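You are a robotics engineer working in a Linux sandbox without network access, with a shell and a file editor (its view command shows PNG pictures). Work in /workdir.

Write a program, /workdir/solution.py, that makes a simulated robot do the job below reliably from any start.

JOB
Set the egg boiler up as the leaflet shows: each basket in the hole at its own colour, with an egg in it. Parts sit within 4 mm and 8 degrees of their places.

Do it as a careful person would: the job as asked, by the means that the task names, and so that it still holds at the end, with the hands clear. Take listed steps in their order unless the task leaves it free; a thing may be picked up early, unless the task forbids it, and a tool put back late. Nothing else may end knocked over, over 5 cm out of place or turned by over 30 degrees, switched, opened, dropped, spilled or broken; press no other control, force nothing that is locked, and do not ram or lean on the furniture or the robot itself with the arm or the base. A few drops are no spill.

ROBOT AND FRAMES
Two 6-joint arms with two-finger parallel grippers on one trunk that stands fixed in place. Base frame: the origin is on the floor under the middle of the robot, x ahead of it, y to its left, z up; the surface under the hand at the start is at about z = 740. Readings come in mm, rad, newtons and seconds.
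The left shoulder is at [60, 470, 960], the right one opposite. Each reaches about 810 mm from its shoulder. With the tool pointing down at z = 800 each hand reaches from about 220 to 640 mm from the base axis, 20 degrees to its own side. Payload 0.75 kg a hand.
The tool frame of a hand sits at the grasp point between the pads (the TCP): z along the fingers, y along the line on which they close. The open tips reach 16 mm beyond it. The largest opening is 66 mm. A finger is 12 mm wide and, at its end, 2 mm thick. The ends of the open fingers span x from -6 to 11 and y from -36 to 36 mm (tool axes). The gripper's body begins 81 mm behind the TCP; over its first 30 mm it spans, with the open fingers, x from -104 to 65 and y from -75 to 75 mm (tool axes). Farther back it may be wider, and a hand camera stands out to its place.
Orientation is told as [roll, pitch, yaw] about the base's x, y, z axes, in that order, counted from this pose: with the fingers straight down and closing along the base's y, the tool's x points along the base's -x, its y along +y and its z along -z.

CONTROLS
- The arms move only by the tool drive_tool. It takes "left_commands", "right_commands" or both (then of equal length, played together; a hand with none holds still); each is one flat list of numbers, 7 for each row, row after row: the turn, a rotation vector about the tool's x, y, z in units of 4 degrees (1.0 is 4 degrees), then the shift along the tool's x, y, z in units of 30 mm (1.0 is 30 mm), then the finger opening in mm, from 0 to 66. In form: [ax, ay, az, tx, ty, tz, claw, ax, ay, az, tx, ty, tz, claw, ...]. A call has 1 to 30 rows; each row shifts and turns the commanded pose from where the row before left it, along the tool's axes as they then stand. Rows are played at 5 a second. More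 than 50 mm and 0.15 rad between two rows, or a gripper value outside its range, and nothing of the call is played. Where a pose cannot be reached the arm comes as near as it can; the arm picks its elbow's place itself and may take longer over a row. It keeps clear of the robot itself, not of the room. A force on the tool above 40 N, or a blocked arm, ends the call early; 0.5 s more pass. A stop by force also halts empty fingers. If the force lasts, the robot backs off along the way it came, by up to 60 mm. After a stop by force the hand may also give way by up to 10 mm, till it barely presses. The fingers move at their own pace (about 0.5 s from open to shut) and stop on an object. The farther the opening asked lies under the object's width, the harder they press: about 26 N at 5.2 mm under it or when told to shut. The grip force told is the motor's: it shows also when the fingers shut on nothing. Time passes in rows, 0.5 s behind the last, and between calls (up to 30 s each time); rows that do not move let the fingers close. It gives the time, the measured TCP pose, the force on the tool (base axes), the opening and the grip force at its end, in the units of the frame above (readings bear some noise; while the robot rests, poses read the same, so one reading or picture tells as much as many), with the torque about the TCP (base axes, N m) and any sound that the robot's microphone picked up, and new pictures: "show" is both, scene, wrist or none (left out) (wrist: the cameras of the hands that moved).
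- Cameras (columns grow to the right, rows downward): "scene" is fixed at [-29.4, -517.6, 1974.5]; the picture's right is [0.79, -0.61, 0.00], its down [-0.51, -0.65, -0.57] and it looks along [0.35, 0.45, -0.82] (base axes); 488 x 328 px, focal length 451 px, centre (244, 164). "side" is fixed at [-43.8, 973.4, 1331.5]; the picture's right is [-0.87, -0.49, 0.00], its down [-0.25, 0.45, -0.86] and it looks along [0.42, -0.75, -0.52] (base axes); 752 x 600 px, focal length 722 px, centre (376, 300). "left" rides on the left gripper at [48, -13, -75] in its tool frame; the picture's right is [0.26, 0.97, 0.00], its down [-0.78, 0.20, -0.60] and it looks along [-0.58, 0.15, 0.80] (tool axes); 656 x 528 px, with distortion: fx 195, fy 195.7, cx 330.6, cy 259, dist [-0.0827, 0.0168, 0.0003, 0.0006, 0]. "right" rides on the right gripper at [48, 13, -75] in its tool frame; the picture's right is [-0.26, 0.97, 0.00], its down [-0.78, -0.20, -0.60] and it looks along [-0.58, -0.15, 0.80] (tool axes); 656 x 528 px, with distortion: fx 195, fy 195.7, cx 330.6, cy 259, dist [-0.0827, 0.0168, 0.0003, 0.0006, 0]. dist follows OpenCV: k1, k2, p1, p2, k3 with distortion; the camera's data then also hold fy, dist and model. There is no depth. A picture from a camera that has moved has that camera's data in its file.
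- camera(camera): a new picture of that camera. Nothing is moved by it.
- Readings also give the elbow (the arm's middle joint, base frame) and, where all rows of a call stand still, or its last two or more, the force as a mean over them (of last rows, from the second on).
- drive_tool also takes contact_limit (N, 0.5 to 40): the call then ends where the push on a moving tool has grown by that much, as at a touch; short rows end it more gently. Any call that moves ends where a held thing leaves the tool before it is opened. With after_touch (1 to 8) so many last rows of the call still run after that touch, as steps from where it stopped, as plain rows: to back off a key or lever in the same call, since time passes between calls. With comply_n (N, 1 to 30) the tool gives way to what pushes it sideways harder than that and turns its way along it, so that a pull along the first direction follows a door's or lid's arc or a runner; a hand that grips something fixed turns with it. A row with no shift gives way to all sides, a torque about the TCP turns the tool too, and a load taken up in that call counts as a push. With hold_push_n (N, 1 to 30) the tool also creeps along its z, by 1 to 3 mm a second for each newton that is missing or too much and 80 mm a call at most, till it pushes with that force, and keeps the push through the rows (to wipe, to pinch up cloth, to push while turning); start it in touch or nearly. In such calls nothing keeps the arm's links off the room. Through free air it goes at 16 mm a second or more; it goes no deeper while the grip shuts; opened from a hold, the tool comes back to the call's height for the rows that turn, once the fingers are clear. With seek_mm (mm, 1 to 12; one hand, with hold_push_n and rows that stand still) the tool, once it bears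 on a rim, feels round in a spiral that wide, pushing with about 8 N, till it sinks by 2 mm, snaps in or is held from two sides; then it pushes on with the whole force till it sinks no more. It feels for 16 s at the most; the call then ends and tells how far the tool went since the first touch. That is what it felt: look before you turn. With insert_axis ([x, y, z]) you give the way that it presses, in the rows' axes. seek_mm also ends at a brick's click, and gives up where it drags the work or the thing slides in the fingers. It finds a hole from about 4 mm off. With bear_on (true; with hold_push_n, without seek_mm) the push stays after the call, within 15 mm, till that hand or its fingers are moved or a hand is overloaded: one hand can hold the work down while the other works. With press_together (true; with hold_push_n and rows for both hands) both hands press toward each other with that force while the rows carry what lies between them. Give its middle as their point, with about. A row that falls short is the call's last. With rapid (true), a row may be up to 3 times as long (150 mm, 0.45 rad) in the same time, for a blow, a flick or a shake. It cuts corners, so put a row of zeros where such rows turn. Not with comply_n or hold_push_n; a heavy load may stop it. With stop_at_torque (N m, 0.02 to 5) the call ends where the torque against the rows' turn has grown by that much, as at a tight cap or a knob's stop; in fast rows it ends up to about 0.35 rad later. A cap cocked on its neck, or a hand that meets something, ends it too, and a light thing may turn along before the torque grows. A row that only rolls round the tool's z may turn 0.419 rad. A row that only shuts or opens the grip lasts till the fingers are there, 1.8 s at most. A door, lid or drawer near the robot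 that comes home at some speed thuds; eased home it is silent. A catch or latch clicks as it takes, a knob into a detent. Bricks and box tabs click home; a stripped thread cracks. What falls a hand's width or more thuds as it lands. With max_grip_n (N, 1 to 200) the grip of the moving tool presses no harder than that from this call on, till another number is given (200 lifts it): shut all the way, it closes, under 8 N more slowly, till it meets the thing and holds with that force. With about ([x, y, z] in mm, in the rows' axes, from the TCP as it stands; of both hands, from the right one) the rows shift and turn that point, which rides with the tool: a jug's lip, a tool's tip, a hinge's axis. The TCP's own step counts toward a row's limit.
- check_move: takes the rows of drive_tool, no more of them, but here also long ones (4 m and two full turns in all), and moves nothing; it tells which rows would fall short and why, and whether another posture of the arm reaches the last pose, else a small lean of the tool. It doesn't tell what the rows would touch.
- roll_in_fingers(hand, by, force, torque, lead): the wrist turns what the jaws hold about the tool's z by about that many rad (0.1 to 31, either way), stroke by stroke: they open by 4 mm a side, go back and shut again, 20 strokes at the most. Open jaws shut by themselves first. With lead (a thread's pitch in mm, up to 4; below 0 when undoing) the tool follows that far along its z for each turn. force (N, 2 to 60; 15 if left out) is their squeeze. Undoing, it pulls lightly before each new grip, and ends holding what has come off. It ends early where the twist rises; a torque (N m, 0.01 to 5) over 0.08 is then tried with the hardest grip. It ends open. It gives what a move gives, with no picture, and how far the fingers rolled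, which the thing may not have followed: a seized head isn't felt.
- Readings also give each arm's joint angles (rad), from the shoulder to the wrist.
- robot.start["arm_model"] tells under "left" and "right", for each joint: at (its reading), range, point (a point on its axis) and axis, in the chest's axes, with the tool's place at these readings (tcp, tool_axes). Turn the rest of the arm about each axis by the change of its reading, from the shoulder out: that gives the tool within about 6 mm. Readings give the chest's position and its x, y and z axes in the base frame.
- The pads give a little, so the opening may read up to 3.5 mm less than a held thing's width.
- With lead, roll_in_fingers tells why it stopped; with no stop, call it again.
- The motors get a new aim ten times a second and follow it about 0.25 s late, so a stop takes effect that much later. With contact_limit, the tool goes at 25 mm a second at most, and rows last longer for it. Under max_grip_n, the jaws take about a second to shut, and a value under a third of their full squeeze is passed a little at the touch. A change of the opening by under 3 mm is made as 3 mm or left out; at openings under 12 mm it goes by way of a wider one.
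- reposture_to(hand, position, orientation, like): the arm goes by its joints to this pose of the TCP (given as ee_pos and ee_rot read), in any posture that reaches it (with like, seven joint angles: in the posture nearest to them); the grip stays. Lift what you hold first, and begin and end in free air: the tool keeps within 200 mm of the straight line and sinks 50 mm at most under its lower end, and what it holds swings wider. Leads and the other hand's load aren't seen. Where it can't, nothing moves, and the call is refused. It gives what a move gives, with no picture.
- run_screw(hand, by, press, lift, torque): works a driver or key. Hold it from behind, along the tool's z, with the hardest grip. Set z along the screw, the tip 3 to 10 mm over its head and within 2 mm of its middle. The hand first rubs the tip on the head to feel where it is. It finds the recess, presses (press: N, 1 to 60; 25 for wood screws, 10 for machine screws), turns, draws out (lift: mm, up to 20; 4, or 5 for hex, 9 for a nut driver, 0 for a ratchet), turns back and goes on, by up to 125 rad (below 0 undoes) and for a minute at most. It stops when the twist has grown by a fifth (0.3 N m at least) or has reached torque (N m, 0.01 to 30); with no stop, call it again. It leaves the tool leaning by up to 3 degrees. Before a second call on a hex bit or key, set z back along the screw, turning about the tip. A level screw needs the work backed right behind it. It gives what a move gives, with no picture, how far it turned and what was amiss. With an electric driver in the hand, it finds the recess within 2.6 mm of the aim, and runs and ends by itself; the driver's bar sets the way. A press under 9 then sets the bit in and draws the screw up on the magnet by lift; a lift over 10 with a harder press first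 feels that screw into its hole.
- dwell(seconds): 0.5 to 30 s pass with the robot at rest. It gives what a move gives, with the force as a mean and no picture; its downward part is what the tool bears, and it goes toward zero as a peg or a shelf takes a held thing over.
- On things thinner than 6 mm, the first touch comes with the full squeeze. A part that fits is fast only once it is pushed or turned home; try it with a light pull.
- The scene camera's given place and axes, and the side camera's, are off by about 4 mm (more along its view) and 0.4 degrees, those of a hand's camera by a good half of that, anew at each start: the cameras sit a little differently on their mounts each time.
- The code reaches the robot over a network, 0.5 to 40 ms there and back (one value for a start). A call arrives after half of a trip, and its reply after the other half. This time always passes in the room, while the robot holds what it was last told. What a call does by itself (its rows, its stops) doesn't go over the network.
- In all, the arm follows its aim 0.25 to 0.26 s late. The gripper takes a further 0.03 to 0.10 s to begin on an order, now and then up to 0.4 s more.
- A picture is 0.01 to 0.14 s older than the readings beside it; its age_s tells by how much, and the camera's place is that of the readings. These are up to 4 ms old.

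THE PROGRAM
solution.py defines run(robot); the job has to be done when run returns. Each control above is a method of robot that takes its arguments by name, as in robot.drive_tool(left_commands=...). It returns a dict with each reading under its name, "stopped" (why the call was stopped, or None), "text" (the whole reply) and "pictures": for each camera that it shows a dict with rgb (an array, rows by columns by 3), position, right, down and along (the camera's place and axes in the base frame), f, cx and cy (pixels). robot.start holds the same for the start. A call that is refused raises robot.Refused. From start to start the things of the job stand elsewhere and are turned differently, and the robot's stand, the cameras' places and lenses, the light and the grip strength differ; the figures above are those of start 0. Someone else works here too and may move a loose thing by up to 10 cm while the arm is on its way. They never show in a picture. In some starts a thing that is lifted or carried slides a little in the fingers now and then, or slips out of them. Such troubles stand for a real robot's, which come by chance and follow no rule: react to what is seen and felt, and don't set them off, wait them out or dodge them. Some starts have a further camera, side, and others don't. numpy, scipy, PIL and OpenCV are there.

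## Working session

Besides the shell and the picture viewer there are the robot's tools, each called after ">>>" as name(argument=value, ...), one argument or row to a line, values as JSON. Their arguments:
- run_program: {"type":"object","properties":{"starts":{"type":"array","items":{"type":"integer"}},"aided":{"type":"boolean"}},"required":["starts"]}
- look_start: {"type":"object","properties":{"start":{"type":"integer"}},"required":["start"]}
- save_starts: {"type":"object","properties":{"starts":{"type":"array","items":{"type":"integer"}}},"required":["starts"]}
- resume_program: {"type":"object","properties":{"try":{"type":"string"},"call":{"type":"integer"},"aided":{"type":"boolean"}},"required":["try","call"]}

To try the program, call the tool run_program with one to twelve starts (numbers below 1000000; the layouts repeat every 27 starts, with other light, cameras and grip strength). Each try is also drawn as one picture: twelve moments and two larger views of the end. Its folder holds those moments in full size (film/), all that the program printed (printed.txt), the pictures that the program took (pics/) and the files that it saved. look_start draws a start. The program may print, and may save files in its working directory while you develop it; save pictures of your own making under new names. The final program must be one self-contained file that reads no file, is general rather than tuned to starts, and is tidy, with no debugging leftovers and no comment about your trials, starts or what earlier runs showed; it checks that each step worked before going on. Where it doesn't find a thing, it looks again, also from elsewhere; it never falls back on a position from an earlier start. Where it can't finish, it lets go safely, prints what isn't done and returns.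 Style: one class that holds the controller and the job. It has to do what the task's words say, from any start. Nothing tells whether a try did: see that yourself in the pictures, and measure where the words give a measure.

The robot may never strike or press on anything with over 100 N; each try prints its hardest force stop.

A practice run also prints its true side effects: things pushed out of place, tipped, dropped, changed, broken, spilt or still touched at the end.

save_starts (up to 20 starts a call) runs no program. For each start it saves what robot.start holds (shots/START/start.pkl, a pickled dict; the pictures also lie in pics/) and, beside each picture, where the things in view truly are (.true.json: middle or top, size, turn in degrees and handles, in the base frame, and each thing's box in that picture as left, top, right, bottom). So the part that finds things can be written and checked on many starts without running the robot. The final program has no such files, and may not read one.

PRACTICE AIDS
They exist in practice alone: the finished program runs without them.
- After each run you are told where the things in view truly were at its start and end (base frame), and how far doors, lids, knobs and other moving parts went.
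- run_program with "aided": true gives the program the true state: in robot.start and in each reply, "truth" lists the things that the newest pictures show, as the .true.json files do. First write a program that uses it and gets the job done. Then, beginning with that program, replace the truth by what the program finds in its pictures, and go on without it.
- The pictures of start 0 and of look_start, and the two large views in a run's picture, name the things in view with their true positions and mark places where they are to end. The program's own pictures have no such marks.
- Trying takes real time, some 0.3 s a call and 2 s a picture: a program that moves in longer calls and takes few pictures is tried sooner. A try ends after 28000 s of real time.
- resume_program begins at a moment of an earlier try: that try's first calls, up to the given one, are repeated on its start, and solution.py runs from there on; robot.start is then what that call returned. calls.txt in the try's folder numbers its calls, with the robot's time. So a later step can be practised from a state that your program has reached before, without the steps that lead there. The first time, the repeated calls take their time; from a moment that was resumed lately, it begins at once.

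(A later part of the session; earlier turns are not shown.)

```bash
cd /workdir && sed -n 1,420p solution.py
```

```text
"""Sets up the egg boiler: pan, rack, six baskets at their colours, an egg in each.

Lengths are in mm and angles in rad. A pose is a 4 x 4 matrix; the frame of a part
has its origin in the middle of its foot and z up.
"""
from collections import Counter
from types import SimpleNamespace as Record

import cv2
import numpy as np
from scipy.linalg import block_diag
from scipy.spatial import ConvexHull
from scipy.spatial.transform import Rotation

TABLE = 740.0
UP = np.array([0.0, 0.0, 1.0])
DOWN = np.diag([-1.0, 1.0, -1.0])
DEG = np.pi / 180

HANDS = ("left", "right")
SHOULDER = {"left": np.array([60.0, 470.0, 960.0]), "right": np.array([60.0, -470.0, 960.0])}
JOINT_SIGN = {"left": np.array([-1.0, 1, 1, -1, 1, -1]), "right": np.ones(6)}
UPPER_ARM, FOREARM, HAND = np.array([59.55, 0.0, 300.0]), 300.0, 199.75
JOINT_LOW = np.array([-2.0, -1.2, 0.46, -1.75, 0.22, -2.93])
JOINT_HIGH = np.array([2.0, 1.21, 2.9, 1.75, 2.10, 2.93])


# ------------------------------------------------------------------ poses and kinematics

def unit(v):
    return v / np.maximum(np.linalg.norm(v, axis=-1, keepdims=True), 1e-9)


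def ramp(value, low, high):
    return np.clip((value - low) / (high - low), 0, 1)


def turn(axis, angle):
    """Rotation matrices about the x, y or z axis (0, 1, 2), for one angle or many."""
    angle = np.asarray(angle, float)
    i, j = (axis + 1) % 3, (axis + 2) % 3
    R = np.zeros(angle.shape + (3, 3))
    R[..., axis, axis] = 1
    R[..., i, i] = R[..., j, j] = np.cos(angle)
    R[..., j, i] = np.sin(angle)
    R[..., i, j] = -np.sin(angle)
    return R


def pose(R=np.eye(3), p=(0.0, 0.0, 0.0)):
    p = np.asarray(p, float)
    T = np.zeros(np.broadcast_shapes(R.shape[:-2], p.shape[:-1]) + (4, 4))
    T[..., :3, :3], T[..., :3, 3], T[..., 3, 3] = R, p, 1
    return T


def standing(x, y, yaw=0.0, z=TABLE):
    return pose(turn(2, yaw), np.stack(np.broadcast_arrays(x, y, z), -1))


def inverse(T):
    R = np.swapaxes(T[..., :3, :3], -1, -2)
    return pose(R, -(R @ T[..., :3, 3:])[..., 0])


def apply(T, points):
    return points @ np.swapaxes(T[..., :3, :3], -1, -2) + T[..., None, :3, 3]


def spot(T, point):
    return T[..., :3, :3] @ np.asarray(point, float) + T[..., :3, 3]


def shifted(T, offset):
    return pose(T[..., :3, :3], T[..., :3, 3] + offset)


def nudged(T, step):
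    """T shifted by step[:3] and turned about its own origin by step[3:], in its parent's axes."""
    return pose(Rotation.from_rotvec(step[3:]).as_matrix() @ T[:3, :3], T[:3, 3] + step[:3])


def difference(A, B):
    """The step that nudges B into A."""
    return np.r_[A[:3, 3] - B[:3, 3], Rotation.from_matrix(A[:3, :3] @ B[:3, :3].T).as_rotvec()]


def transport(lever):
    """How a small step of a pose moves another pose that rides on it, lever away."""
    return np.block([[np.eye(3), np.cross(np.eye(3), lever).T], [np.zeros((3, 3)), np.eye(3)]])


def yaw_of(T):
    return np.arctan2(T[1, 0] - T[0, 1], T[0, 0] + T[1, 1])


def tilt_of(T):
    return np.arccos(np.clip(T[..., 2, 2], -1, 1))


def lattice(*axes):
    return np.stack(np.meshgrid(*axes, indexing="ij"), -1).reshape(-1, len(axes)).astype(float)


def arm_chain(hand, q):
    """Tool pose, joint axes and points on these axes, for one posture or many."""
    waist = turn(2, q[..., 0])
    fore = waist @ turn(1, q[..., 1] + q[..., 2])
    rolled = fore @ turn(2, q[..., 3])
    tool = rolled @ turn(1, q[..., 4]) @ turn(2, q[..., 5])
    elbow = SHOULDER[hand] + waist @ turn(1, q[..., 1]) @ UPPER_ARM
    wrist = elbow + FOREARM * fore[..., 2]
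    shoulder = np.broadcast_to(SHOULDER[hand], elbow.shape)
    axes = np.stack([waist[..., 2], waist[..., 1], waist[..., 1], fore[..., 2], rolled[..., 1], tool[..., 2]], -2)
    points = np.stack([shoulder, shoulder, elbow, wrist, wrist, wrist], -2)
    return pose(tool, wrist + HAND * tool[..., 2]), axes, points


def forward(hand, q):
    return arm_chain(hand, q)[0]


def backward(hand, T):
    """Elbow-up joint angles for one tool pose or many; beyond reach the arm is straight."""
    w = T[..., :3, 3] - HAND * T[..., :3, 2] - SHOULDER[hand]
    length, kink = np.linalg.norm(UPPER_ARM), np.arctan2(UPPER_ARM[0], UPPER_ARM[2])
    bend = np.arccos(np.clip(((w * w).sum(-1) - length ** 2 - FOREARM ** 2) / (2 * length * FOREARM), -1, 1))
    waist = np.arctan2(w[..., 1], w[..., 0])
    lift = (np.arctan2(np.hypot(w[..., 0], w[..., 1]), w[..., 2])
            - np.arctan2(FOREARM * np.sin(bend), length + FOREARM * np.cos(bend)))
    M = np.swapaxes(turn(2, waist) @ turn(1, lift + bend), -1, -2) @ T[..., :3, :3]
    return np.stack([waist, lift - kink, bend + kink, np.arctan2(M[..., 1, 2], M[..., 0, 2]),
                     tilt_of(M), np.arctan2(M[..., 2, 1], -M[..., 2, 0])], -1)


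def joint_margin(q):
    return np.minimum(q - JOINT_LOW, JOINT_HIGH - q).min(-1)


def stretch_of(q):
    """How nearly the arm is straight, from 0 to 1."""
    return ramp(q[..., 2], 0.75, 0.45)


def paced(hand, postures, stride):
    """Postures along a polyline, one a row and at most stride apart; closer at its ends and at full stretch."""
    postures = np.array(postures)
    fine = np.concatenate([np.linspace(a, b, 12) for a, b in zip(postures, postures[1:])])
    tools = forward(hand, fine)
    moves = inverse(tools[:-1]) @ tools[1:]
    effort = np.max([np.linalg.norm(moves[:, :3, 3], axis=1), 230 * Rotation.from_matrix(moves[:, :3, :3]).magnitude(),
                     200 * np.abs(np.diff(fine, axis=0)).max(1)], 0)
    done = np.r_[0, np.cumsum(effort * (1 + 1.5 * stretch_of(fine[1:])) + 1e-9)]
    count = int(done[-1] / stride + min(2.0, done[-1] / 4)) + 1
    speeds = np.minimum(np.minimum(np.arange(1, count + 1), np.arange(count, 0, -1)), 3)
    marks = done[-1] * np.cumsum(speeds) / speeds.sum()
    return np.stack([np.interp(marks, done, angles) for angles in fine.T], -1)


# ------------------------------------------------------------------ shapes

def ring(radius, z, x=0.0, y=0.0, n=32):
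    a = np.arange(n) * 2 * np.pi / n
    return np.c_[x + radius * np.cos(a), y + radius * np.sin(a), np.full(n, z)]


def oblong(hx, hy, z, x=0.0, y=0.0, radius=0.0):
    """Corners of a level rectangle, counter-clockwise, rounded by radius."""
    corners = []
    for k, (sx, sy) in enumerate(((1, 1), (-1, 1), (-1, -1), (1, -1))):
        for a in (k + np.linspace(0, 1, 4 if radius else 1)) * np.pi / 2:
            corners.append([x + sx * (hx - radius) + radius * np.cos(a),
                            y + sy * (hy - radius) + radius * np.sin(a), z])
    return np.array(corners)


def block(hx, hy, z0, z1, x=0.0, y=0.0, radius=0.0):
    levels = [(0.0, 1.0), (0.3, 0.3), (1.0, 0.0)] if radius else [(0.0, 0.0)]
    return np.vstack([oblong(hx - inset * radius, hy - inset * radius, z, x, y, (1 - inset) * radius)
                      for rise, inset in levels for z in (z0 + rise * radius, z1 - rise * radius)])


def edge_pieces(starts, ends, outward, face_a, face_b, colour, step=6.0):
    """Cuts edges into short pieces. A piece shows when just one of its two faces does."""
    counts = np.ceil(np.linalg.norm(ends - starts, axis=1) / step).astype(int)
    i = np.repeat(np.arange(len(starts)), counts)
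    span = (ends - starts)[i] / counts[i, None]
    middle = starts[i] + span * (np.concatenate([np.arange(n) for n in counts]) + 0.5)[:, None]
    return Record(middle=middle, span=span, outward=unit(outward)[i], face_a=face_a[i], face_b=face_b[i], colour=colour)


def solid(points, colour=None, mouth=None):
    """A convex body. With a colour its outline is looked for; mouth is the half size of an open top."""
    hull = ConvexHull(points)
    planes, face = np.unique(np.round(hull.equations, 5), axis=0, return_inverse=True)
    face = face.ravel()
    i, k = np.nonzero((hull.neighbors > np.arange(len(face))[:, None]) & (face[hull.neighbors] != face[:, None]))
    a, b = planes[face[i]], planes[face[hull.neighbors[i, k]]]
    edges = edge_pieces(points[hull.simplices[i, (k + 1) % 3]], points[hull.simplices[i, (k + 2) % 3]],
                        (a + b)[:, :3], a, b, colour)
    low, high = points.min(0), points.max(0)
    return Record(planes=planes, edges=edges, mouth=mouth, centre=(low + high) / 2, half=(high - low) / 2,
                  corners=points[hull.vertices], wire=np.vstack([points[hull.vertices], edges.middle]))


def drawn(loop, colour, hole=False):
    """The border of a flat patch, or of a hole in one, counter-clockwise as seen."""
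    ends = np.roll(loop, -1, 0)
    normal = unit(np.cross(loop, ends).sum(0))
    face = np.tile(np.r_[normal, -normal @ loop[0]], (len(loop), 1))
    never = np.tile([0.0, 0.0, 0.0, -1.0], (len(loop), 1))
    return edge_pieces(loop, ends, np.cross(ends - loop, normal) * (-1 if hole else 1), face, never, colour)


def turned(profile, x=0.0, y=0.0, n=32):
    return np.vstack([ring(radius, z, x, y, n) for radius, z in profile])


def walls(inner_low, inner_high, thickness):
    """Four walls around a hollow that is given by its lower and upper rectangle."""
    inner = np.stack([inner_low, inner_high])
    corners = np.concatenate([inner, inner + thickness * np.sign(inner) * [1, 1, 0]])
    return [solid(corners[:, [k, k - 1]].reshape(-1, 3)) for k in range(4)]


def shape(solids, patches=(), bulk=None):
    """solids and patches tell how a thing looks, bulk what room it takes."""
    edges = [s.edges for s in solids if s.edges.colour] + list(patches)
    corners = np.vstack([body.corners for body in bulk or solids])
    for part in edges:
        part.telling = part.colour != "steel" and part.middle[:, 2].min() > 68
    return Record(solids=solids, edges=edges, bulk=bulk or solids, corners=corners, half=-corners[:, :2].min(0))


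SEATS = {"red": (-1, 1), "yellow": (0, 1), "green": (1, 1), "blue": (-1, -1), "white": (0, -1), "purple": (1, -1)}
HOLE_X, HOLE_Y = 63.0, 34.0
CUP_X, CUP_Y, CUP_FLOOR = 66.0, 33.0, 3.9
BOILER_FLOOR, PAN_FLOOR, BASKET_FLOOR = 20.0, 4.0, 4.0
EGG_LENGTH, EGG_RADIUS, EGG_WAIST = 56.0, 21.5, 25.5


def boiler_shape():
    marks = [drawn(oblong(20.3, 7.4, 68.2, HOLE_X * i, 86 * j), colour) for colour, (i, j) in SEATS.items()]
    label = oblong(118, 26.5, 96.1, 0, 34.2)[:, [0, 2, 1]] * [1, -1, 1]
    bulk = walls(oblong(107, 74.5, 0), oblong(107, 74.5, 68), np.array([18, 21.5, 0]))
    return shape([solid(block(124.8, 95.7, 0.5, 68), "black", mouth=(107, 74.5))],
                 marks + [drawn(label, "black", hole=True)], bulk)


def pan_shape():
    rim = oblong(105.3, 72.8, 69.4, radius=5)
    return shape([solid(np.vstack([oblong(101, 68.5, 0, radius=5), rim]), mouth=(105, 72.5))],
                 [drawn(rim, "steel"), drawn(oblong(97, 64.6, 4.4), "steel")],
                 walls(oblong(99.5, 67, 0), oblong(104.5, 72, 70), 1.5))


def rack_shape():
    holes = [drawn(ring(25.8, 15, HOLE_X * i, HOLE_Y * j), "steel", hole=True) for i, j in SEATS.values()]
    plate, stem = solid(block(98, 65.5, 0, 15)), solid(block(12, 2, 15, 70))
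    return shape([plate, stem, solid(block(17.8, 5.8, 70, 92, radius=2), "black")],
                 holes + [drawn(oblong(98, 65.5, 15), "steel")], [plate, stem, solid(block(18, 6, 70, 92))])


def basket_shape(colour):
    profile = ((22, 0), (25, 20.9))
    stem = solid(block(5, 1, 18, 76, y=24.5))
    tab = solid(block(10.85, 5.8, 76.4, 102, y=29, radius=2.5), colour)
    return shape([solid(turned(profile), colour, mouth=(25, 25)), stem, tab],
                 [drawn(ring(25, 20.9), colour)],
                 [solid(turned(profile, n=16)), stem, solid(block(11, 6, 76, 102, y=29))])


def egg_shape():
    def profile(n):
        a = np.linspace(0.08, np.pi - 0.08, n)
        return np.c_[21.4 * np.sin(a) * (1 + 0.12 * np.cos(a)), EGG_LENGTH / 2 * (1 - np.cos(a))]

    return shape([solid(turned(profile(19), n=28), "egg")], bulk=[solid(turned(profile(9), n=12))])


def flat_shape():
    cups = [solid(turned(((29, 3), (25.2, 19)), CUP_X * i, CUP_Y * j, 16), mouth=(25, 25)) for i, j in SEATS.values()]
    rims = [drawn(ring(25.3, 19, CUP_X * i, CUP_Y * j), "white") for i, j in SEATS.values()]
    return shape([solid(block(97.3, 63.3, 0, 3))] + cups, rims + [drawn(oblong(97.3, 63.3, 3), "white")])


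def leaflet_shape():
    sheet = np.array([[-210, -96, 3], [210, -96, 3], [210, 50, 263], [-210, 50, 263.0]])
    return shape([solid(np.vstack([sheet, oblong(210, 96, 0)]))], [drawn(sheet, "paper")])


SHAPES = {"boiler": boiler_shape(), "pan": pan_shape(), "rack": rack_shape(), "egg": egg_shape(),
          "flat": flat_shape(), "leaflet": leaflet_shape(), **{colour: basket_shape(colour) for colour in SEATS}}


def finger(side, sections, colour=None):
    """Part of a shut finger, from cross-sections (z, least x, most x, inner y, outer y)."""
    return solid(np.array([[x, side * y, z] for z, *xy in sections for x in xy[:2] for y in xy[2:]]), colour)


FINGER_TIP = [(16.3, -1.7, 8.0, 0.3, 2.3), (-38, -20.9, 18.7, 5.5, 27.2)]
FINGER_ROOT = [FINGER_TIP[1], (-51, -24, 29, 4, 27.5), (-60, -23, 28, 4, 27.5), (-81, -16, 21, 4, 27.5)]
FINGERS = {side: shape([finger(side, FINGER_TIP, "black"), finger(side, FINGER_ROOT)]) for side in (-1, 1)}
PALM = [solid(block(24, 75, -112, -80)), solid(block(26, 26, -225, -112)),
        solid(np.array([[x, y, z]
                        for x, z in ((-104, -126), (-94, -103), (-55, -120), (-20, -125), (-20, -150), (-65, -150))
                        for y in (-24.0, 24.0)]))]
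LENS_BOX = {hand: solid(np.array([[x, y + dy, z] for x, z in ((24, -90), (24, -82), (56, -66), (69, -82), (53, -96))
                                  for dy in (-13.0, 13.0)]))
            for hand, y in (("left", -14), ("right", 14))}
PAD_X, FINGER_END = 3.0, 16.3
PINCH = np.array([PAD_X, 0.0, 10.0])
PLATFORM = solid(block(300, 700, 700, 835, x=-80))


def gripper(hand, opening):
    """The bodies of a hand, each with its pose in the tool frame."""
    fingers = [(body, pose(p=(0, side * opening / 2, 0))) for side in FINGERS for body in FINGERS[side].solids]
    return fingers + [(body, np.eye(4)) for body in PALM + [LENS_BOX[hand]]]


def distance_to(body, points):
    """A lower bound of the distance from a convex body; below zero inside it."""
    planes = body.planes.astype(np.float32)
    flat = points.reshape(-1, 3).astype(np.float32)
    return (planes[:, :3] @ flat.T + planes[:, 3:]).max(0).reshape(points.shape[:-1])


def clearance(bodies, tools, obstacles, enough, floor=TABLE):
    """For each tool pose, the least gap (up to enough) between the tool's bodies and the room."""
    least = np.full(len(tools), float(enough))
    for body, place in bodies:
        T = tools @ place
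        least = np.minimum(least, apply(T, body.corners)[..., 2].min(1) - floor)
        centres, radius = spot(T, body.centre), np.linalg.norm(body.half)
        for other, where in obstacles:
            back = inverse(where)
            near = np.flatnonzero((distance_to(other, apply(back, centres)) - radius < least) & (least > -4))
            for first in range(0, len(near), 500):
                batch = near[first:first + 500]
                relative = back @ T[batch]
                gap = np.minimum(distance_to(other, apply(relative, body.corners)).min(1),
                                 distance_to(body, apply(inverse(relative), other.wire)).min(1))
                least[batch] = np.minimum(least[batch], gap)
    return least


# ------------------------------------------------------------------ how parts rest and how they are held

def spins(count, span=360):
    return standing(0, 0, np.arange(count) * span * DEG / count, 0)


def holds(point, width, cost, azimuths, pitches, leans=(0,), depth=7.3):
    """Tool poses in a part's frame that pinch it at a point, depth behind the fingertips."""
    pad = pose(p=(-PAD_X, 0, depth - FINGER_END))
    return [Record(pose=pose(turn(2, a * DEG) @ turn(0, lean * DEG) @ turn(1, p * DEG) @ DOWN, point) @ pad,
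                   width=width, cost=cost + min(0.5 * (lean / 12) ** 2, 1))
            for a in azimuths for p in pitches for lean in leans]


def headroom(tools, rim):
    """How far tools have to rise for their fingertips to be at the height rim or over it."""
    return np.maximum(rim - spot(tools, (PAD_X, 0, FINGER_END))[..., 2], 0)


def egg_holds(rise, depth, cost, pitches, leans=(-5, 0, 5)):
    width = round(2 * np.hypot(EGG_RADIUS * np.cos(leans[0] * DEG), EGG_LENGTH / 2 * np.sin(leans[0] * DEG)))
    return holds((0, 0, EGG_WAIST + rise), width, cost, (0,), pitches, leans, depth)


GRASPS = {
    "pan": [grasp for side in (-1, 1)
            for grasp in holds((0, side * 71.5, 63), 3, 0, (0, 180), range(-45, 46, 5), depth=15)],
    "rack": (holds((0, 0, 81), 12, 0, (0, 180), range(-45, 46, 15))
             + holds((0, 0, 81), 36, 1, (90, 270), range(-45, 46, 15))),
    "basket": (holds((0, 29, 89), 12, 0, (0, 180), range(-60, 61, 10))
               + holds((0, 29, 89), 22, 0.5, (90, 270), range(-60, 61, 10))),
    "egg": egg_holds(0.5, 4.5, 0, range(-110, 111, 10)),
}
# Further grasps for tight places, for the end of the reach and for parts that have fallen over.
MAKESHIFTS = {
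    "basket": (holds((0, 26, 89), 22, 1, (90, 270), range(-130, 131, 10), (-12, 0, 12), depth=5)
               + holds((0, 0, 16), 50, 3, (50, 70, 90, 110, 130, 230, 250, 270, 290, 310),
                       range(-130, 131, 10), depth=6)),
    "egg": (egg_holds(0.5, 4.5, 0, range(-105, 106, 10)) + egg_holds(5, 4.5, 0.4, range(-60, 61, 5))
            + egg_holds(5, -2, 2, range(-60, 61, 5)) + egg_holds(5, -7, 4, range(-60, 61, 5))
            + egg_holds(0.5, 4.5, 0.3, range(120, 241, 10)) + egg_holds(0.5, -4, 3, range(0, 360, 10), (0,))
            + [grasp for lean in (15, 30, 50, 75)
               for grasp in egg_holds(1.5, 6, 0.5, range(0, 360, 12), (-lean, lean))]),
}
SQUEEZE = {"pan": 200, "rack": 200, "basket": 200, "egg": 10}
WEIGHT = {"pan": 0.25, "rack": 0.12, "basket": 0.02, "egg": 0.06}
CONTENTS = {"boiler": ("pan", "rack", "basket", "egg"), "pan": ("rack", "basket", "egg"), "rack": ("basket", "egg"),
            "basket": ("egg",), "flat": ("egg",)}
FLOORS = {"boiler": BOILER_FLOOR, "pan": PAN_FLOOR, "basket": BASKET_FLOOR, "flat": CUP_FLOOR}
# The play of a held part between the pads: how far it slides in mm, and how far it rocks and swivels in degrees.
PLAY = {"pan": (0.05, 2.0, 2.0), "rack": (1.0, 0.3, 2.0), "basket": (1.0, 0.1, 2.0), "egg": (1.0, 0.15, 0.2)}
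LYING = {"egg": pose(turn(1, 97 * DEG), 21.3 * UP) @ pose(p=-EGG_LENGTH / 2 * UP),
         "basket": pose(turn(0, -82.5 * DEG), 23.5 * UP) @ pose(p=-10 * UP)}

# The poses that each part may have in the boiler's frame once it is set up.
HOMES = {"pan": shifted(spins(2), BOILER_FLOOR * UP), "rack": shifted(spins(2), (BOILER_FLOOR + PAN_FLOOR) * UP),
         **{colour: standing(HOLE_X * i, HOLE_Y * j, [np.pi * (j < 0)], BOILER_FLOOR + PAN_FLOOR)
            for colour, (i, j) in SEATS.items()}}
HOMES["egg"] = shifted(np.concatenate([HOMES[colour] for colour in SEATS]), BASKET_FLOOR * UP)

# For each kind: the mesh of the search in mm, the height of a point that shows its colour, and its poses at rest.
SEARCH = {
    "boiler": (14, 30, spins(36)), "leaflet": (24, 100, spins(45)[29:40]), "pan": (14, 30, spins(18, 180)),
    "rack": (12, 15, spins(20, 180)), "flat": (12, 10, spins(20, 180)), "basket": (5, 18, spins(36)),
    "egg": (5, 25, np.concatenate([spins(1), spins(6, 180) @ LYING["egg"]])),
}


# ------------------------------------------------------------------ pictures

TABLE_RGB = np.array([136.0, 156.0, 132.0])
HUES = {"red": (2, 11, 0.45), "egg": (30, 9, 0.28), "yellow": (52, 8, 0.47), "green": (128, 20, 0.42),
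        "blue": (220, 16, 0.4), "purple": (268, 18, 0.3)}
```

>>> run_program(
  starts=[211,212,213,214,215,216,217,218,219,221,222,223],
  aided=false,
)

```text
start 211: the program ran to its end; ended at 1057 s after 876 calls; force stops 0; side effects: none; picture: runs/026_start211/film.png
truly, at the start (base frame, mm): egg boiler middle [505.0, 294.0, 774.0], turned -79.0 degrees; water pan middle [641.0, 605.0, 775.0], turned 51.0 degrees; basket rack middle [425.0, 601.0, 786.0], turned 92.0 degrees; egg basket middle [305.0, 51.0, 791.0], turned 177.0 degrees; egg basket middle [315.0, -51.0, 791.0], turned -78.0 degrees; egg basket middle [334.0, 339.0, 791.0], turned -12.0 degrees; egg basket middle [343.0, -143.0, 791.0], turned -86.0 degrees; egg basket middle [343.0, 166.0, 791.0], turned -88.0 degrees; egg basket middle [405.0, 58.0, 791.0], turned 129.0 degrees; brown egg middle [503.0, 87.0, 772.0], turned -86.0 degrees; brown egg middle [482.0, -121.0, 768.0], turned -114.0 degrees; brown egg middle [551.0, -228.0, 768.0], turned 9.0 degrees; brown egg middle [646.0, 78.0, 762.0], turned -109.0 degrees; brown egg middle [573.0, 26.0, 772.0], turned -86.0 degrees; brown egg middle [658.0, -59.0, 761.0], turned 46.0 degrees; egg flat middle [540.0, 24.0, 749.0], turned -86.0 degrees
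truly, at the end (base frame, mm): egg boiler middle [505.0, 294.0, 774.0], turned -79.0 degrees; water pan middle [505.0, 293.0, 795.0], turned 101.0 degrees; basket rack middle [505.0, 294.0, 810.0], turned 100.0 degrees; egg basket middle [532.0, 363.0, 815.0], turned -82.0 degrees; egg basket middle [543.0, 301.0, 815.0], turned -79.0 degrees; egg basket middle [554.0, 240.0, 815.0], turned -80.0 degrees; egg basket middle [455.0, 349.0, 815.0], turned 100.0 degrees; egg basket middle [468.0, 286.0, 815.0], turned 101.0 degrees; egg basket middle [479.0, 226.0, 815.0], turned 101.0 degrees; brown egg middle [528.0, 363.0, 796.0], turned -39.0 degrees; brown egg middle [483.0, 227.0, 796.0], turned -158.0 degrees; brown egg middle [472.0, 287.0, 796.0], turned -4.0 degrees; brown egg middle [550.0, 238.0, 796.0], turned 117.0 degrees; brown egg middle [460.0, 349.0, 796.0], turned 165.0 degrees; brown egg middle [538.0, 300.0, 796.0], turned -125.0 degrees

start 212: the program ran to its end; ended at 1055 s after 873 calls; force stops 0; side effects: none; picture: runs/026_start212/film.png
truly, at the start (base frame, mm): egg boiler middle [517.0, 197.0, 774.0], turned -88.0 degrees; water pan middle [580.0, 531.0, 775.0], turned 2.0 degrees; basket rack middle [380.0, 494.0, 786.0], turned -90.0 degrees; egg basket middle [331.0, 99.0, 791.0], turned -3.0 degrees; egg basket middle [427.0, -96.0, 791.0], turned -113.0 degrees; egg basket middle [369.0, 337.0, 791.0], turned -96.0 degrees; egg basket middle [331.0, -292.0, 791.0], turned -106.0 degrees; egg basket middle [324.0, 191.0, 791.0], turned -98.0 degrees; egg basket middle [364.0, 21.0, 791.0], turned -75.0 degrees; brown egg middle [409.0, 5.0, 761.0], turned -129.0 degrees; brown egg middle [312.0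, -165.0, 768.0], turned 21.0 degrees; brown egg middle [429.0, -240.0, 768.0], turned 84.0 degrees; brown egg middle [584.0, -23.0, 772.0], turned -90.0 degrees; brown egg middle [584.0, -89.0, 772.0], turned -90.0 degrees; brown egg middle [684.0, -172.0, 768.0], turned 0.0 degrees; egg flat middle [551.0, -89.0, 749.0], turned -90.0 degrees
truly, at the end (base frame, mm): egg boiler middle [517.0, 197.0, 774.0], turned -88.0 degrees; water pan middle [518.0, 196.0, 795.0], turned -87.0 degrees; basket rack middle [517.0, 196.0, 810.0], turned -88.0 degrees; egg basket middle [553.0, 261.0, 815.0], turned -88.0 degrees; egg basket middle [555.0, 197.0, 815.0], turned -90.0 degrees; egg basket middle [557.0, 133.0, 815.0], turned -87.0 degrees; egg basket middle [476.0, 258.0, 815.0], turned 93.0 degrees; egg basket middle [478.0, 195.0, 815.0], turned 93.0 degrees; egg basket middle [481.0, 132.0, 815.0], turned 93.0 degrees; brown egg middle [548.0, 262.0, 796.0], turned 82.0 degrees; brown egg middle [553.0, 134.0, 796.0], turned -136.0 degrees; brown egg middle [550.0, 197.0, 796.0], turned -80.0 degrees; brown egg middle [481.0, 258.0, 796.0], turned -142.0 degrees; brown egg middle [485.0, 133.0, 796.0], turned -168.0 degrees; brown egg middle [482.0, 195.0, 796.0], turned -98.0 degrees

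start 213: the program ran to its end; ended at 1048 s after 882 calls; force stops 0; side effects: none; picture: runs/026_start213/film.png
truly, at the start (base frame, mm): egg boiler middle [530.0, 259.0, 774.0], turned -92.0 degrees; water pan middle [628.0, 632.0, 775.0], turned -157.0 degrees; basket rack middle [415.0, 520.0, 786.0], turned -88.0 degrees; egg basket middle [335.0, 118.0, 791.0], turned -78.0 degrees; egg basket middle [336.0, 10.0, 791.0], turned -90.0 degrees; egg basket middle [357.0, 342.0, 791.0], turned -66.0 degrees; egg basket middle [431.0, -242.0, 791.0], turned -36.0 degrees; egg basket middle [330.0, 225.0, 791.0], turned -114.0 degrees; egg basket middle [424.0, 56.0, 791.0], turned 96.0 degrees; brown egg middle [517.0, 26.0, 772.0], turned -90.0 degrees; brown egg middle [517.0, -40.0, 772.0], turned -90.0 degrees; brown egg middle [546.0, -193.0, 768.0], turned 104.0 degrees; brown egg middle [583.0, 26.0, 772.0], turned -90.0 degrees; brown egg middle [648.0, -59.0, 768.0], turned 0.0 degrees; brown egg middle [627.0, -244.0, 768.0], turned -161.0 degrees; egg flat middle [550.0, -40.0, 749.0], turned -90.0 degrees
truly, at the end (base frame, mm): egg boiler middle [530.0, 259.0, 774.0], turned -92.0 degrees; water pan middle [529.0, 261.0, 795.0], turned -92.0 degrees; basket rack middle [530.0, 259.0, 810.0], turned -92.0 degrees; egg basket middle [571.0, 321.0, 815.0], turned -92.0 degrees; egg basket middle [569.0, 256.0, 815.0], turned -94.0 degrees; egg basket middle [566.0, 194.0, 815.0], turned -92.0 degrees; egg basket middle [494.0, 324.0, 815.0], turned 88.0 degrees; egg basket middle [492.0, 261.0, 815.0], turned 86.0 degrees; egg basket middle [489.0, 198.0, 815.0], turned 88.0 degrees; brown egg middle [566.0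, 321.0, 796.0], turned 11.0 degrees; brown egg middle [561.0, 194.0, 796.0], turned 36.0 degrees; brown egg middle [564.0, 256.0, 796.0], turned 141.0 degrees; brown egg middle [497.0, 324.0, 796.0], turned 154.0 degrees; brown egg middle [493.0, 198.0, 796.0], turned 44.0 degrees; brown egg middle [497.0, 260.0, 796.0], turned 78.0 degrees
Setback: it does not go in
Setback: it does not go in
Setback: egg 3 does not show as expected
Setback: egg 1 does not show as expected

start 214: the program ran to its end; ended at 1104 s after 875 calls; force stops 0; side effects: none; picture: runs/026_start214/film.png
truly, at the start (base frame, mm): egg boiler middle [553.0, 221.0, 774.0], turned -89.0 degrees; water pan middle [549.0, 563.0, 775.0], turned 89.0 degrees; basket rack middle [379.0, 571.0, 786.0], turned -98.0 degrees; egg basket middle [354.0, 114.0, 791.0], turned -172.0 degrees; egg basket middle [364.0, -59.0, 791.0], turned -88.0 degrees; egg basket middle [430.0, 401.0, 791.0], turned 126.0 degrees; egg basket middle [373.0, -159.0, 791.0], turned 121.0 degrees; egg basket middle [336.0, 231.0, 791.0], turned -81.0 degrees; egg basket middle [326.0, 36.0, 791.0], turned -88.0 degrees; brown egg middle [517.0, 27.0, 772.0], turned -83.0 degrees; brown egg middle [526.0, -38.0, 772.0], turned -83.0 degrees; brown egg middle [565.0, -260.0, 768.0], turned 107.0 degrees; brown egg middle [583.0, 36.0, 772.0], turned -83.0 degrees; brown egg middle [591.0, -30.0, 772.0], turned -83.0 degrees; brown egg middle [721.0, -129.0, 768.0], turned -39.0 degrees; egg flat middle [559.0, -34.0, 749.0], turned -83.0 degrees
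truly, at the end (base frame, mm): egg boiler middle [553.0, 221.0, 774.0], turned -89.0 degrees; water pan middle [555.0, 219.0, 795.0], turned 91.0 degrees; basket rack middle [554.0, 220.0, 810.0], turned -89.0 degrees; egg basket middle [592.0, 284.0, 815.0], turned -89.0 degrees; egg basket middle [593.0, 220.0, 815.0], turned -90.0 degrees; egg basket middle [594.0, 158.0, 815.0], turned -91.0 degrees; egg basket middle [514.0, 283.0, 815.0], turned 91.0 degrees; egg basket middle [516.0, 220.0, 815.0], turned 91.0 degrees; egg basket middle [517.0, 156.0, 815.0], turned 91.0 degrees; brown egg middle [587.0, 284.0, 796.0], turned 17.0 degrees; brown egg middle [590.0, 158.0, 796.0], turned 73.0 degrees; brown egg middle [522.0, 155.0, 796.0], turned 53.0 degrees; brown egg middle [520.0, 220.0, 796.0], turned -177.0 degrees; brown egg middle [518.0, 283.0, 796.0], turned -111.0 degrees; brown egg middle [589.0, 219.0, 796.0], turned 37.0 degrees
Setback: stopped in row 5 (left hand): the held thing left the tool; the commanded pose is now the measured one
Setback: egg 5 does not show as expected
Setback: egg 3 does not show as expected

start 215: the program ran to its end; ended at 1056 s after 853 calls; force stops 0; side effects: none; picture: runs/026_start215/film.png
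truly, at the start (base frame, mm): egg boiler middle [479.0, 152.0, 774.0], turned -82.0 degrees; water pan middle [565.0, 509.0, 775.0], turned -28.0 degrees; basket rack middle [348.0, 470.0, 786.0], turned 90.0 degrees; egg basket middle [291.0, 42.0, 791.0], turned 103.0 degrees; egg basket middle [374.0, -148.0, 791.0], turned -95.0 degrees; egg basket middle [309.0, 301.0, 791.0], turned -77.0 degrees; egg basket middle [323.0, -274.0, 791.0], turned -10.0 degrees; egg basket middle [279.0, 201.0, 791.0], turned -90.0 degrees; egg basket middle [323.0, -44.0, 791.0], turned -170.0 degrees; brown egg middle [427.0, -61.0, 768.0], turned -168.0 degrees; brown egg middle [476.0, -122.0, 772.0], turned -88.0 degrees; brown egg middle [454.0, -283.0, 768.0], turned 14.0 degrees; brown egg middle [540.0, -54.0, 772.0], turned -88.0 degrees; brown egg middle [542.0, -120.0, 772.0], turned -88.0 degrees; brown egg middle [692.0, -240.0, 768.0], turned 27.0 degrees; egg flat middle [509.0, -121.0, 749.0], turned -88.0 degrees
truly, at the end (base frame, mm): egg boiler middle [479.0, 152.0, 774.0], turned -82.0 degrees; water pan middle [479.0, 151.0, 795.0], turned -82.0 degrees; basket rack middle [479.0, 152.0, 810.0], turned 97.0 degrees; egg basket middle [510.0, 219.0, 815.0], turned -83.0 degrees; egg basket middle [518.0, 156.0, 815.0], turned -83.0 degrees; egg basket middle [526.0, 94.0, 815.0], turned -83.0 degrees; egg basket middle [432.0, 208.0, 815.0], turned 99.0 degrees; egg basket middle [440.0, 146.0, 815.0], turned 97.0 degrees; egg basket middle [448.0, 85.0, 815.0], turned 97.0 degrees; brown egg middle [504.0, 218.0, 796.0], turned -93.0 degrees; brown egg middle [437.0, 210.0, 796.0], turned -14.0 degrees; brown egg middle [513.0, 157.0, 796.0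], turned -80.0 degrees; brown egg middle [520.0, 93.0, 796.0], turned -52.0 degrees; brown egg middle [453.0, 86.0, 796.0], turned -31.0 degrees; brown egg middle [446.0, 147.0, 796.0], turned -52.0 degrees
Setback: pan does not show as expected

start 216: the program ran to its end; ended at 1097 s after 904 calls; force stops 0; side effects: none; picture: runs/026_start216/film.png
truly, at the start (base frame, mm): egg boiler middle [533.0, 196.0, 774.0], turned -82.0 degrees; water pan middle [528.0, 542.0, 775.0], turned -89.0 degrees; basket rack middle [354.0, 554.0, 786.0], turned -81.0 degrees; egg basket middle [348.0, 70.0, 791.0], turned 107.0 degrees; egg basket middle [319.0, -36.0, 791.0], turned -124.0 degrees; egg basket middle [347.0, 326.0, 791.0], turned 38.0 degrees; egg basket middle [373.0, -157.0, 791.0], turned 94.0 degrees; egg basket middle [344.0, 215.0, 791.0], turned 146.0 degrees; egg basket middle [433.0, -59.0, 791.0], turned -171.0 degrees; brown egg middle [517.0, -24.0, 772.0], turned -90.0 degrees; brown egg middle [517.0, -90.0, 772.0], turned -90.0 degrees; brown egg middle [506.0, -235.0, 768.0], turned 33.0 degrees; brown egg middle [583.0, -24.0, 772.0], turned -90.0 degrees; brown egg middle [583.0, -90.0, 772.0], turned -90.0 degrees; brown egg middle [722.0, -169.0, 768.0], turned 48.0 degrees; paddle wheel middle [380.0, -805.0, 760.0], turned -90.0 degrees
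truly, at the end (base frame, mm): egg boiler middle [533.0, 196.0, 774.0], turned -82.0 degrees; water pan middle [535.0, 195.0, 795.0], turned -82.0 degrees; basket rack middle [534.0, 196.0, 810.0], turned 97.0 degrees; egg basket middle [564.0, 263.0, 815.0], turned -81.0 degrees; egg basket middle [572.0, 200.0, 815.0], turned -82.0 degrees; egg basket middle [580.0, 137.0, 815.0], turned -84.0 degrees; egg basket middle [486.0, 253.0, 815.0], turned 99.0 degrees; egg basket middle [495.0, 191.0, 815.0], turned 99.0 degrees; egg basket middle [504.0, 129.0, 815.0], turned 98.0 degrees; brown egg middle [559.0, 261.0, 796.0], turned -9.0 degrees; brown egg middle [490.0, 254.0, 796.0], turned -158.0 degrees; brown egg middle [566.0, 198.0, 796.0], turned 11.0 degrees; brown egg middle [576.0, 137.0, 796.0], turned 52.0 degrees; brown egg middle [508.0, 130.0, 796.0], turned 173.0 degrees; brown egg middle [500.0, 191.0, 796.0], turned -61.0 degrees
Setback: stopped in row 4 (left hand): the held thing left the tool; the commanded pose is now the measured one

start 217: the program ran to its end; ended at 1129 s after 915 calls; force stops 0; side effects: none; picture: runs/026_start217/film.png
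truly, at the start (base frame, mm): egg boiler middle [497.0, 161.0, 774.0], turned 87.0 degrees; water pan middle [514.0, 473.0, 775.0], turned -97.0 degrees; basket rack middle [318.0, 446.0, 786.0], turned -82.0 degrees; egg basket middle [277.0, -111.0, 791.0], turned -169.0 degrees; egg basket middle [366.0, -161.0, 791.0], turned 140.0 degrees; egg basket middle [321.0, 243.0, 791.0], turned -67.0 degrees; egg basket middle [334.0, -277.0, 791.0], turned -40.0 degrees; egg basket middle [335.0, 138.0, 791.0], turned -72.0 degrees; egg basket middle [279.0, 51.0, 791.0], turned -11.0 degrees; brown egg middle [467.0, -74.0, 772.0], turned -90.0 degrees; brown egg middle [467.0, -140.0, 772.0], turned -90.0 degrees; brown egg middle [437.0, -297.0, 768.0], turned -7.0 degrees; brown egg middle [618.0, -91.0, 768.0], turned -160.0 degrees; brown egg middle [533.0, -140.0, 772.0], turned -90.0 degrees; brown egg middle [632.0, -235.0, 768.0], turned 161.0 degrees; egg flat middle [500.0, -140.0, 749.0], turned -90.0 degrees
truly, at the end (base frame, mm): egg boiler middle [497.0, 161.0, 774.0], turned 87.0 degrees; water pan middle [498.0, 159.0, 795.0], turned -93.0 degrees; basket rack middle [497.0, 159.0, 810.0], turned 86.0 degrees; egg basket middle [455.0, 99.0, 815.0], turned 87.0 degrees; egg basket middle [459.0, 161.0, 815.0], turned 90.0 degrees; egg basket middle [463.0, 225.0, 815.0], turned 85.0 degrees; egg basket middle [531.0, 93.0, 815.0], turned -95.0 degrees; egg basket middle [535.0, 156.0, 815.0], turned -94.0 degrees; egg basket middle [539.0, 219.0, 815.0], turned -93.0 degrees; brown egg middle [460.0, 99.0, 796.0], turned -22.0 degrees; brown egg middle [468.0, 224.0, 796.0], turned -89.0 degrees; brown egg middle [463.0, 162.0, 796.0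], turned 73.0 degrees; brown egg middle [534.0, 218.0, 796.0], turned 57.0 degrees; brown egg middle [526.0, 93.0, 796.0], turned 116.0 degrees; brown egg middle [531.0, 157.0, 796.0], turned -39.0 degrees

start 218: the program ran to its end; ended at 1267 s after 994 calls; force stops 0; side effects: none; picture: runs/026_start218/film.png
truly, at the start (base frame, mm): egg boiler middle [495.0, 113.0, 774.0], turned -80.0 degrees; water pan middle [554.0, 456.0, 775.0], turned 24.0 degrees; basket rack middle [322.0, 395.0, 786.0], turned -79.0 degrees; egg basket middle [292.0, 11.0, 791.0], turned 173.0 degrees; egg basket middle [321.0, -179.0, 791.0], turned -78.0 degrees; egg basket middle [317.0, 227.0, 791.0], turned -82.0 degrees; egg basket middle [331.0, -313.0, 791.0], turned -112.0 degrees; egg basket middle [285.0, 102.0, 791.0], turned 146.0 degrees; egg basket middle [330.0, -102.0, 791.0], turned -101.0 degrees; brown egg middle [444.0, -90.0, 772.0], turned -96.0 degrees; brown egg middle [437.0, -156.0, 772.0], turned -96.0 degrees; brown egg middle [436.0, -304.0, 768.0], turned 174.0 degrees; brown egg middle [613.0, -107.0, 768.0], turned 39.0 degrees; brown egg middle [666.0, -190.0, 768.0], turned -29.0 degrees; brown egg middle [618.0, -293.0, 768.0], turned 149.0 degrees; egg flat middle [470.0, -159.0, 749.0], turned -96.0 degrees
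truly, at the end (base frame, mm): egg boiler middle [495.0, 113.0, 774.0], turned -80.0 degrees; water pan middle [496.0, 113.0, 795.0], turned 100.0 degrees; basket rack middle [495.0, 113.0, 810.0], turned 100.0 degrees; egg basket middle [521.0, 182.0, 815.0], turned -81.0 degrees; egg basket middle [533.0, 120.0, 815.0], turned -81.0 degrees; egg basket middle [544.0, 58.0, 815.0], turned -80.0 degrees; egg basket middle [445.0, 169.0, 815.0], turned 98.0 degrees; egg basket middle [456.0, 107.0, 815.0], turned 99.0 degrees; egg basket middle [469.0, 44.0, 815.0], turned 99.0 degrees; brown egg middle [517.0, 181.0, 796.0], turned 159.0 degrees; brown egg middle [539.0, 56.0, 796.0], turned -142.0 degrees; brown egg middle [473.0, 46.0, 796.0], turned -84.0 degrees; brown egg middle [450.0, 170.0, 796.0], turned -24.0 degrees; brown egg middle [529.0, 118.0, 796.0], turned 105.0 degrees; brown egg middle [462.0, 107.0, 796.0], turned -89.0 degrees
Setback: stopped in row 4 (left hand): the held thing left the tool; the commanded pose is now the measured one

start 219: the program ran to its end; ended at 1042 s after 863 calls; force stops 0; side effects: none; picture: runs/026_start219/film.png
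truly, at the start (base frame, mm): egg boiler middle [532.0, 233.0, 774.0], turned -100.0 degrees; water pan middle [675.0, 534.0, 775.0], turned -174.0 degrees; basket rack middle [416.0, 531.0, 786.0], turned -68.0 degrees; egg basket middle [333.0, 95.0, 791.0], turned 82.0 degrees; egg basket middle [366.0, -134.0, 791.0], turned -103.0 degrees; egg basket middle [350.0, 285.0, 791.0], turned 15.0 degrees; egg basket middle [333.0, -221.0, 791.0], turned -41.0 degrees; egg basket middle [327.0, 182.0, 791.0], turned -75.0 degrees; egg basket middle [399.0, -23.0, 791.0], turned -152.0 degrees; brown egg middle [515.0, 7.0, 772.0], turned -86.0 degrees; brown egg middle [477.0, -77.0, 768.0], turned 90.0 degrees; brown egg middle [468.0, -234.0, 768.0], turned 165.0 degrees; brown egg middle [605.0, 68.0, 763.0], turned -149.0 degrees; brown egg middle [630.0, -62.0, 768.0], turned 83.0 degrees; brown egg middle [566.0, -205.0, 768.0], turned -174.0 degrees; egg flat middle [553.0, -56.0, 749.0], turned -86.0 degrees
truly, at the end (base frame, mm): egg boiler middle [532.0, 233.0, 774.0], turned -100.0 degrees; water pan middle [532.0, 233.0, 795.0], turned 80.0 degrees; basket rack middle [532.0, 233.0, 810.0], turned 80.0 degrees; egg basket middle [581.0, 288.0, 815.0], turned -100.0 degrees; egg basket middle [570.0, 226.0, 815.0], turned -99.0 degrees; egg basket middle [559.0, 164.0, 815.0], turned -99.0 degrees; egg basket middle [504.0, 302.0, 815.0], turned 81.0 degrees; egg basket middle [494.0, 240.0, 815.0], turned 80.0 degrees; egg basket middle [484.0, 177.0, 815.0], turned 80.0 degrees; brown egg middle [576.0, 288.0, 796.0], turned 8.0 degrees; brown egg middle [555.0, 165.0, 796.0], turned -108.0 degrees; brown egg middle [565.0, 227.0, 796.0],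 turned -113.0 degrees; brown egg middle [509.0, 301.0, 796.0], turned -22.0 degrees; brown egg middle [489.0, 176.0, 796.0], turned 96.0 degrees; brown egg middle [498.0, 239.0, 796.0], turned 142.0 degrees

start 221: the program ran to its end; ended at 1034 s after 837 calls; force stops 0; side effects: none; picture: runs/026_start221/film.png
truly, at the start (base frame, mm): egg boiler middle [448.0, 185.0, 774.0], turned -90.0 degrees; water pan middle [501.0, 455.0, 775.0], turned -93.0 degrees; basket rack middle [302.0, 519.0, 786.0], turned -94.0 degrees; egg basket middle [295.0, 102.0, 791.0], turned 50.0 degrees; egg basket middle [329.0, -101.0, 791.0], turned -91.0 degrees; egg basket middle [305.0, 362.0, 791.0], turned -84.0 degrees; egg basket middle [302.0, -227.0, 791.0], turned 26.0 degrees; egg basket middle [279.0, 200.0, 791.0], turned -90.0 degrees; egg basket middle [343.0, 0.0, 791.0], turned 144.0 degrees; brown egg middle [438.0, 35.0, 764.0], turned -157.0 degrees; brown egg middle [467.0, -90.0, 772.0], turned -90.0 degrees; brown egg middle [474.0, -243.0, 768.0], turned 27.0 degrees; brown egg middle [533.0, -24.0, 772.0], turned -90.0 degrees; brown egg middle [651.0, -61.0, 768.0], turned -147.0 degrees; brown egg middle [603.0, -157.0, 768.0], turned 174.0 degrees; egg flat middle [500.0, -90.0, 749.0], turned -90.0 degrees
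truly, at the end (base frame, mm): egg boiler middle [448.0, 185.0, 774.0], turned -90.0 degrees; water pan middle [448.0, 184.0, 795.0], turned -90.0 degrees; basket rack middle [448.0, 186.0, 810.0], turned -90.0 degrees; egg basket middle [486.0, 249.0, 815.0], turned -90.0 degrees; egg basket middle [487.0, 185.0, 815.0], turned -93.0 degrees; egg basket middle [487.0, 123.0, 815.0], turned -89.0 degrees; egg basket middle [410.0, 249.0, 815.0], turned 90.0 degrees; egg basket middle [409.0, 185.0, 815.0], turned 90.0 degrees; egg basket middle [409.0, 123.0, 815.0], turned 90.0 degrees; brown egg middle [481.0, 249.0, 796.0], turned -6.0 degrees; brown egg middle [415.0, 249.0, 796.0], turned -114.0 degrees; brown egg middle [481.0, 186.0, 796.0], turned -124.0 degrees; brown egg middle [482.0, 123.0, 796.0], turned 22.0 degrees; brown egg middle [413.0, 124.0, 796.0], turned -140.0 degrees; brown egg middle [413.0, 185.0, 796.0], turned 164.0 degrees
Setback: the fingers met something

start 222: the program ran to its end; ended at 1099 s after 876 calls; force stops 0; side effects: none; picture: runs/026_start222/film.png
truly, at the start (base frame, mm): egg boiler middle [539.0, 179.0, 774.0], turned -171.0 degrees; water pan middle [551.0, 437.0, 775.0], turned -84.0 degrees; basket rack middle [364.0, 453.0, 786.0], turned -97.0 degrees; egg basket middle [333.0, 56.0, 791.0], turned -87.0 degrees; egg basket middle [406.0, -128.0, 791.0], turned -113.0 degrees; egg basket middle [310.0, 271.0, 791.0], turned -83.0 degrees; egg basket middle [324.0, -219.0, 791.0], turned -70.0 degrees; egg basket middle [328.0, 150.0, 791.0], turned -97.0 degrees; egg basket middle [369.0, -43.0, 791.0], turned 163.0 degrees; brown egg middle [581.0, 17.0, 768.0], turned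 169.0 degrees; brown egg middle [517.0, -140.0, 772.0], turned -90.0 degrees; brown egg middle [496.0, -303.0, 768.0], turned -83.0 degrees; brown egg middle [650.0, -120.0, 768.0], turned 70.0 degrees; brown egg middle [583.0, -140.0, 772.0], turned -90.0 degrees; brown egg middle [612.0, -287.0, 761.0], turned -2.0 degrees; egg flat middle [550.0, -140.0, 749.0], turned -90.0 degrees
truly, at the end (base frame, mm): egg boiler middle [539.0, 179.0, 774.0], turned -171.0 degrees; water pan middle [538.0, 180.0, 795.0], turned -171.0 degrees; basket rack middle [540.0, 179.0, 810.0], turned 10.0 degrees; egg basket middle [608.0, 152.0, 815.0], turned -171.0 degrees; egg basket middle [547.0, 142.0, 815.0], turned -171.0 degrees; egg basket middle [485.0, 130.0, 815.0], turned -169.0 degrees; egg basket middle [595.0, 228.0, 815.0], turned 9.0 degrees; egg basket middle [533.0, 217.0, 815.0], turned 9.0 degrees; egg basket middle [472.0, 208.0, 815.0], turned 9.0 degrees; brown egg middle [606.0, 156.0, 796.0], turned -43.0 degrees; brown egg middle [484.0, 135.0, 796.0], turned -4.0 degrees; brown egg middle [545.0, 146.0, 796.0], turned -1.0 degrees; brown egg middle [472.0, 203.0, 796.0], turned -77.0 degrees; brown egg middle [596.0, 224.0, 796.0], turned 118.0 degrees; brown egg middle [533.0, 212.0, 796.0], turned -7.0 degrees

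start 223: the program ran to its end; ended at 1115 s after 885 calls; force stops 0; side effects: none; picture: runs/026_start223/film.png
truly, at the start (base frame, mm): egg boiler middle [539.0, 152.0, 774.0], turned -96.0 degrees; water pan middle [567.0, 452.0, 775.0], turned 84.0 degrees; basket rack middle [371.0, 413.0, 786.0], turned 101.0 degrees; egg basket middle [380.0, 66.0, 791.0], turned -92.0 degrees; egg basket middle [330.0, -162.0, 791.0], turned -56.0 degrees; egg basket middle [302.0, 236.0, 791.0], turned -94.0 degrees; egg basket middle [372.0, -315.0, 791.0], turned 6.0 degrees; egg basket middle [344.0, 154.0, 791.0], turned 175.0 degrees; egg basket middle [349.0, -78.0, 791.0], turned -83.0 degrees; brown egg middle [493.0, -27.0, 768.0], turned 159.0 degrees; brown egg middle [506.0, -137.0, 772.0], turned -87.0 degrees; brown egg middle [471.0, -267.0, 768.0], turned -160.0 degrees; brown egg middle [614.0, -65.0, 768.0], turned -67.0 degrees; brown egg middle [572.0, -133.0, 772.0], turned -87.0 degrees; brown egg middle [656.0, -178.0, 768.0], turned -30.0 degrees; egg flat middle [539.0, -135.0, 749.0], turned -87.0 degrees
truly, at the end (base frame, mm): egg boiler middle [539.0, 152.0, 774.0], turned -96.0 degrees; water pan middle [540.0, 153.0, 795.0], turned 84.0 degrees; basket rack middle [539.0, 153.0, 810.0], turned -96.0 degrees; egg basket middle [583.0, 211.0, 815.0], turned -94.0 degrees; egg basket middle [577.0, 149.0, 815.0], turned -96.0 degrees; egg basket middle [571.0, 85.0, 815.0], turned -97.0 degrees; egg basket middle [506.0, 219.0, 815.0], turned 82.0 degrees; egg basket middle [499.0, 157.0, 815.0], turned 85.0 degrees; egg basket middle [494.0, 95.0, 815.0], turned 84.0 degrees; brown egg middle [578.0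, 211.0, 796.0], turned -30.0 degrees; brown egg middle [567.0, 85.0, 796.0], turned 59.0 degrees; brown egg middle [572.0, 150.0, 796.0], turned -148.0 degrees; brown egg middle [510.0, 219.0, 796.0], turned 150.0 degrees; brown egg middle [499.0, 96.0, 796.0], turned -41.0 degrees; brown egg middle [503.0, 157.0, 796.0], turned -137.0 degrees
Setback: white does not show as expected
Setback: it does not go in
```

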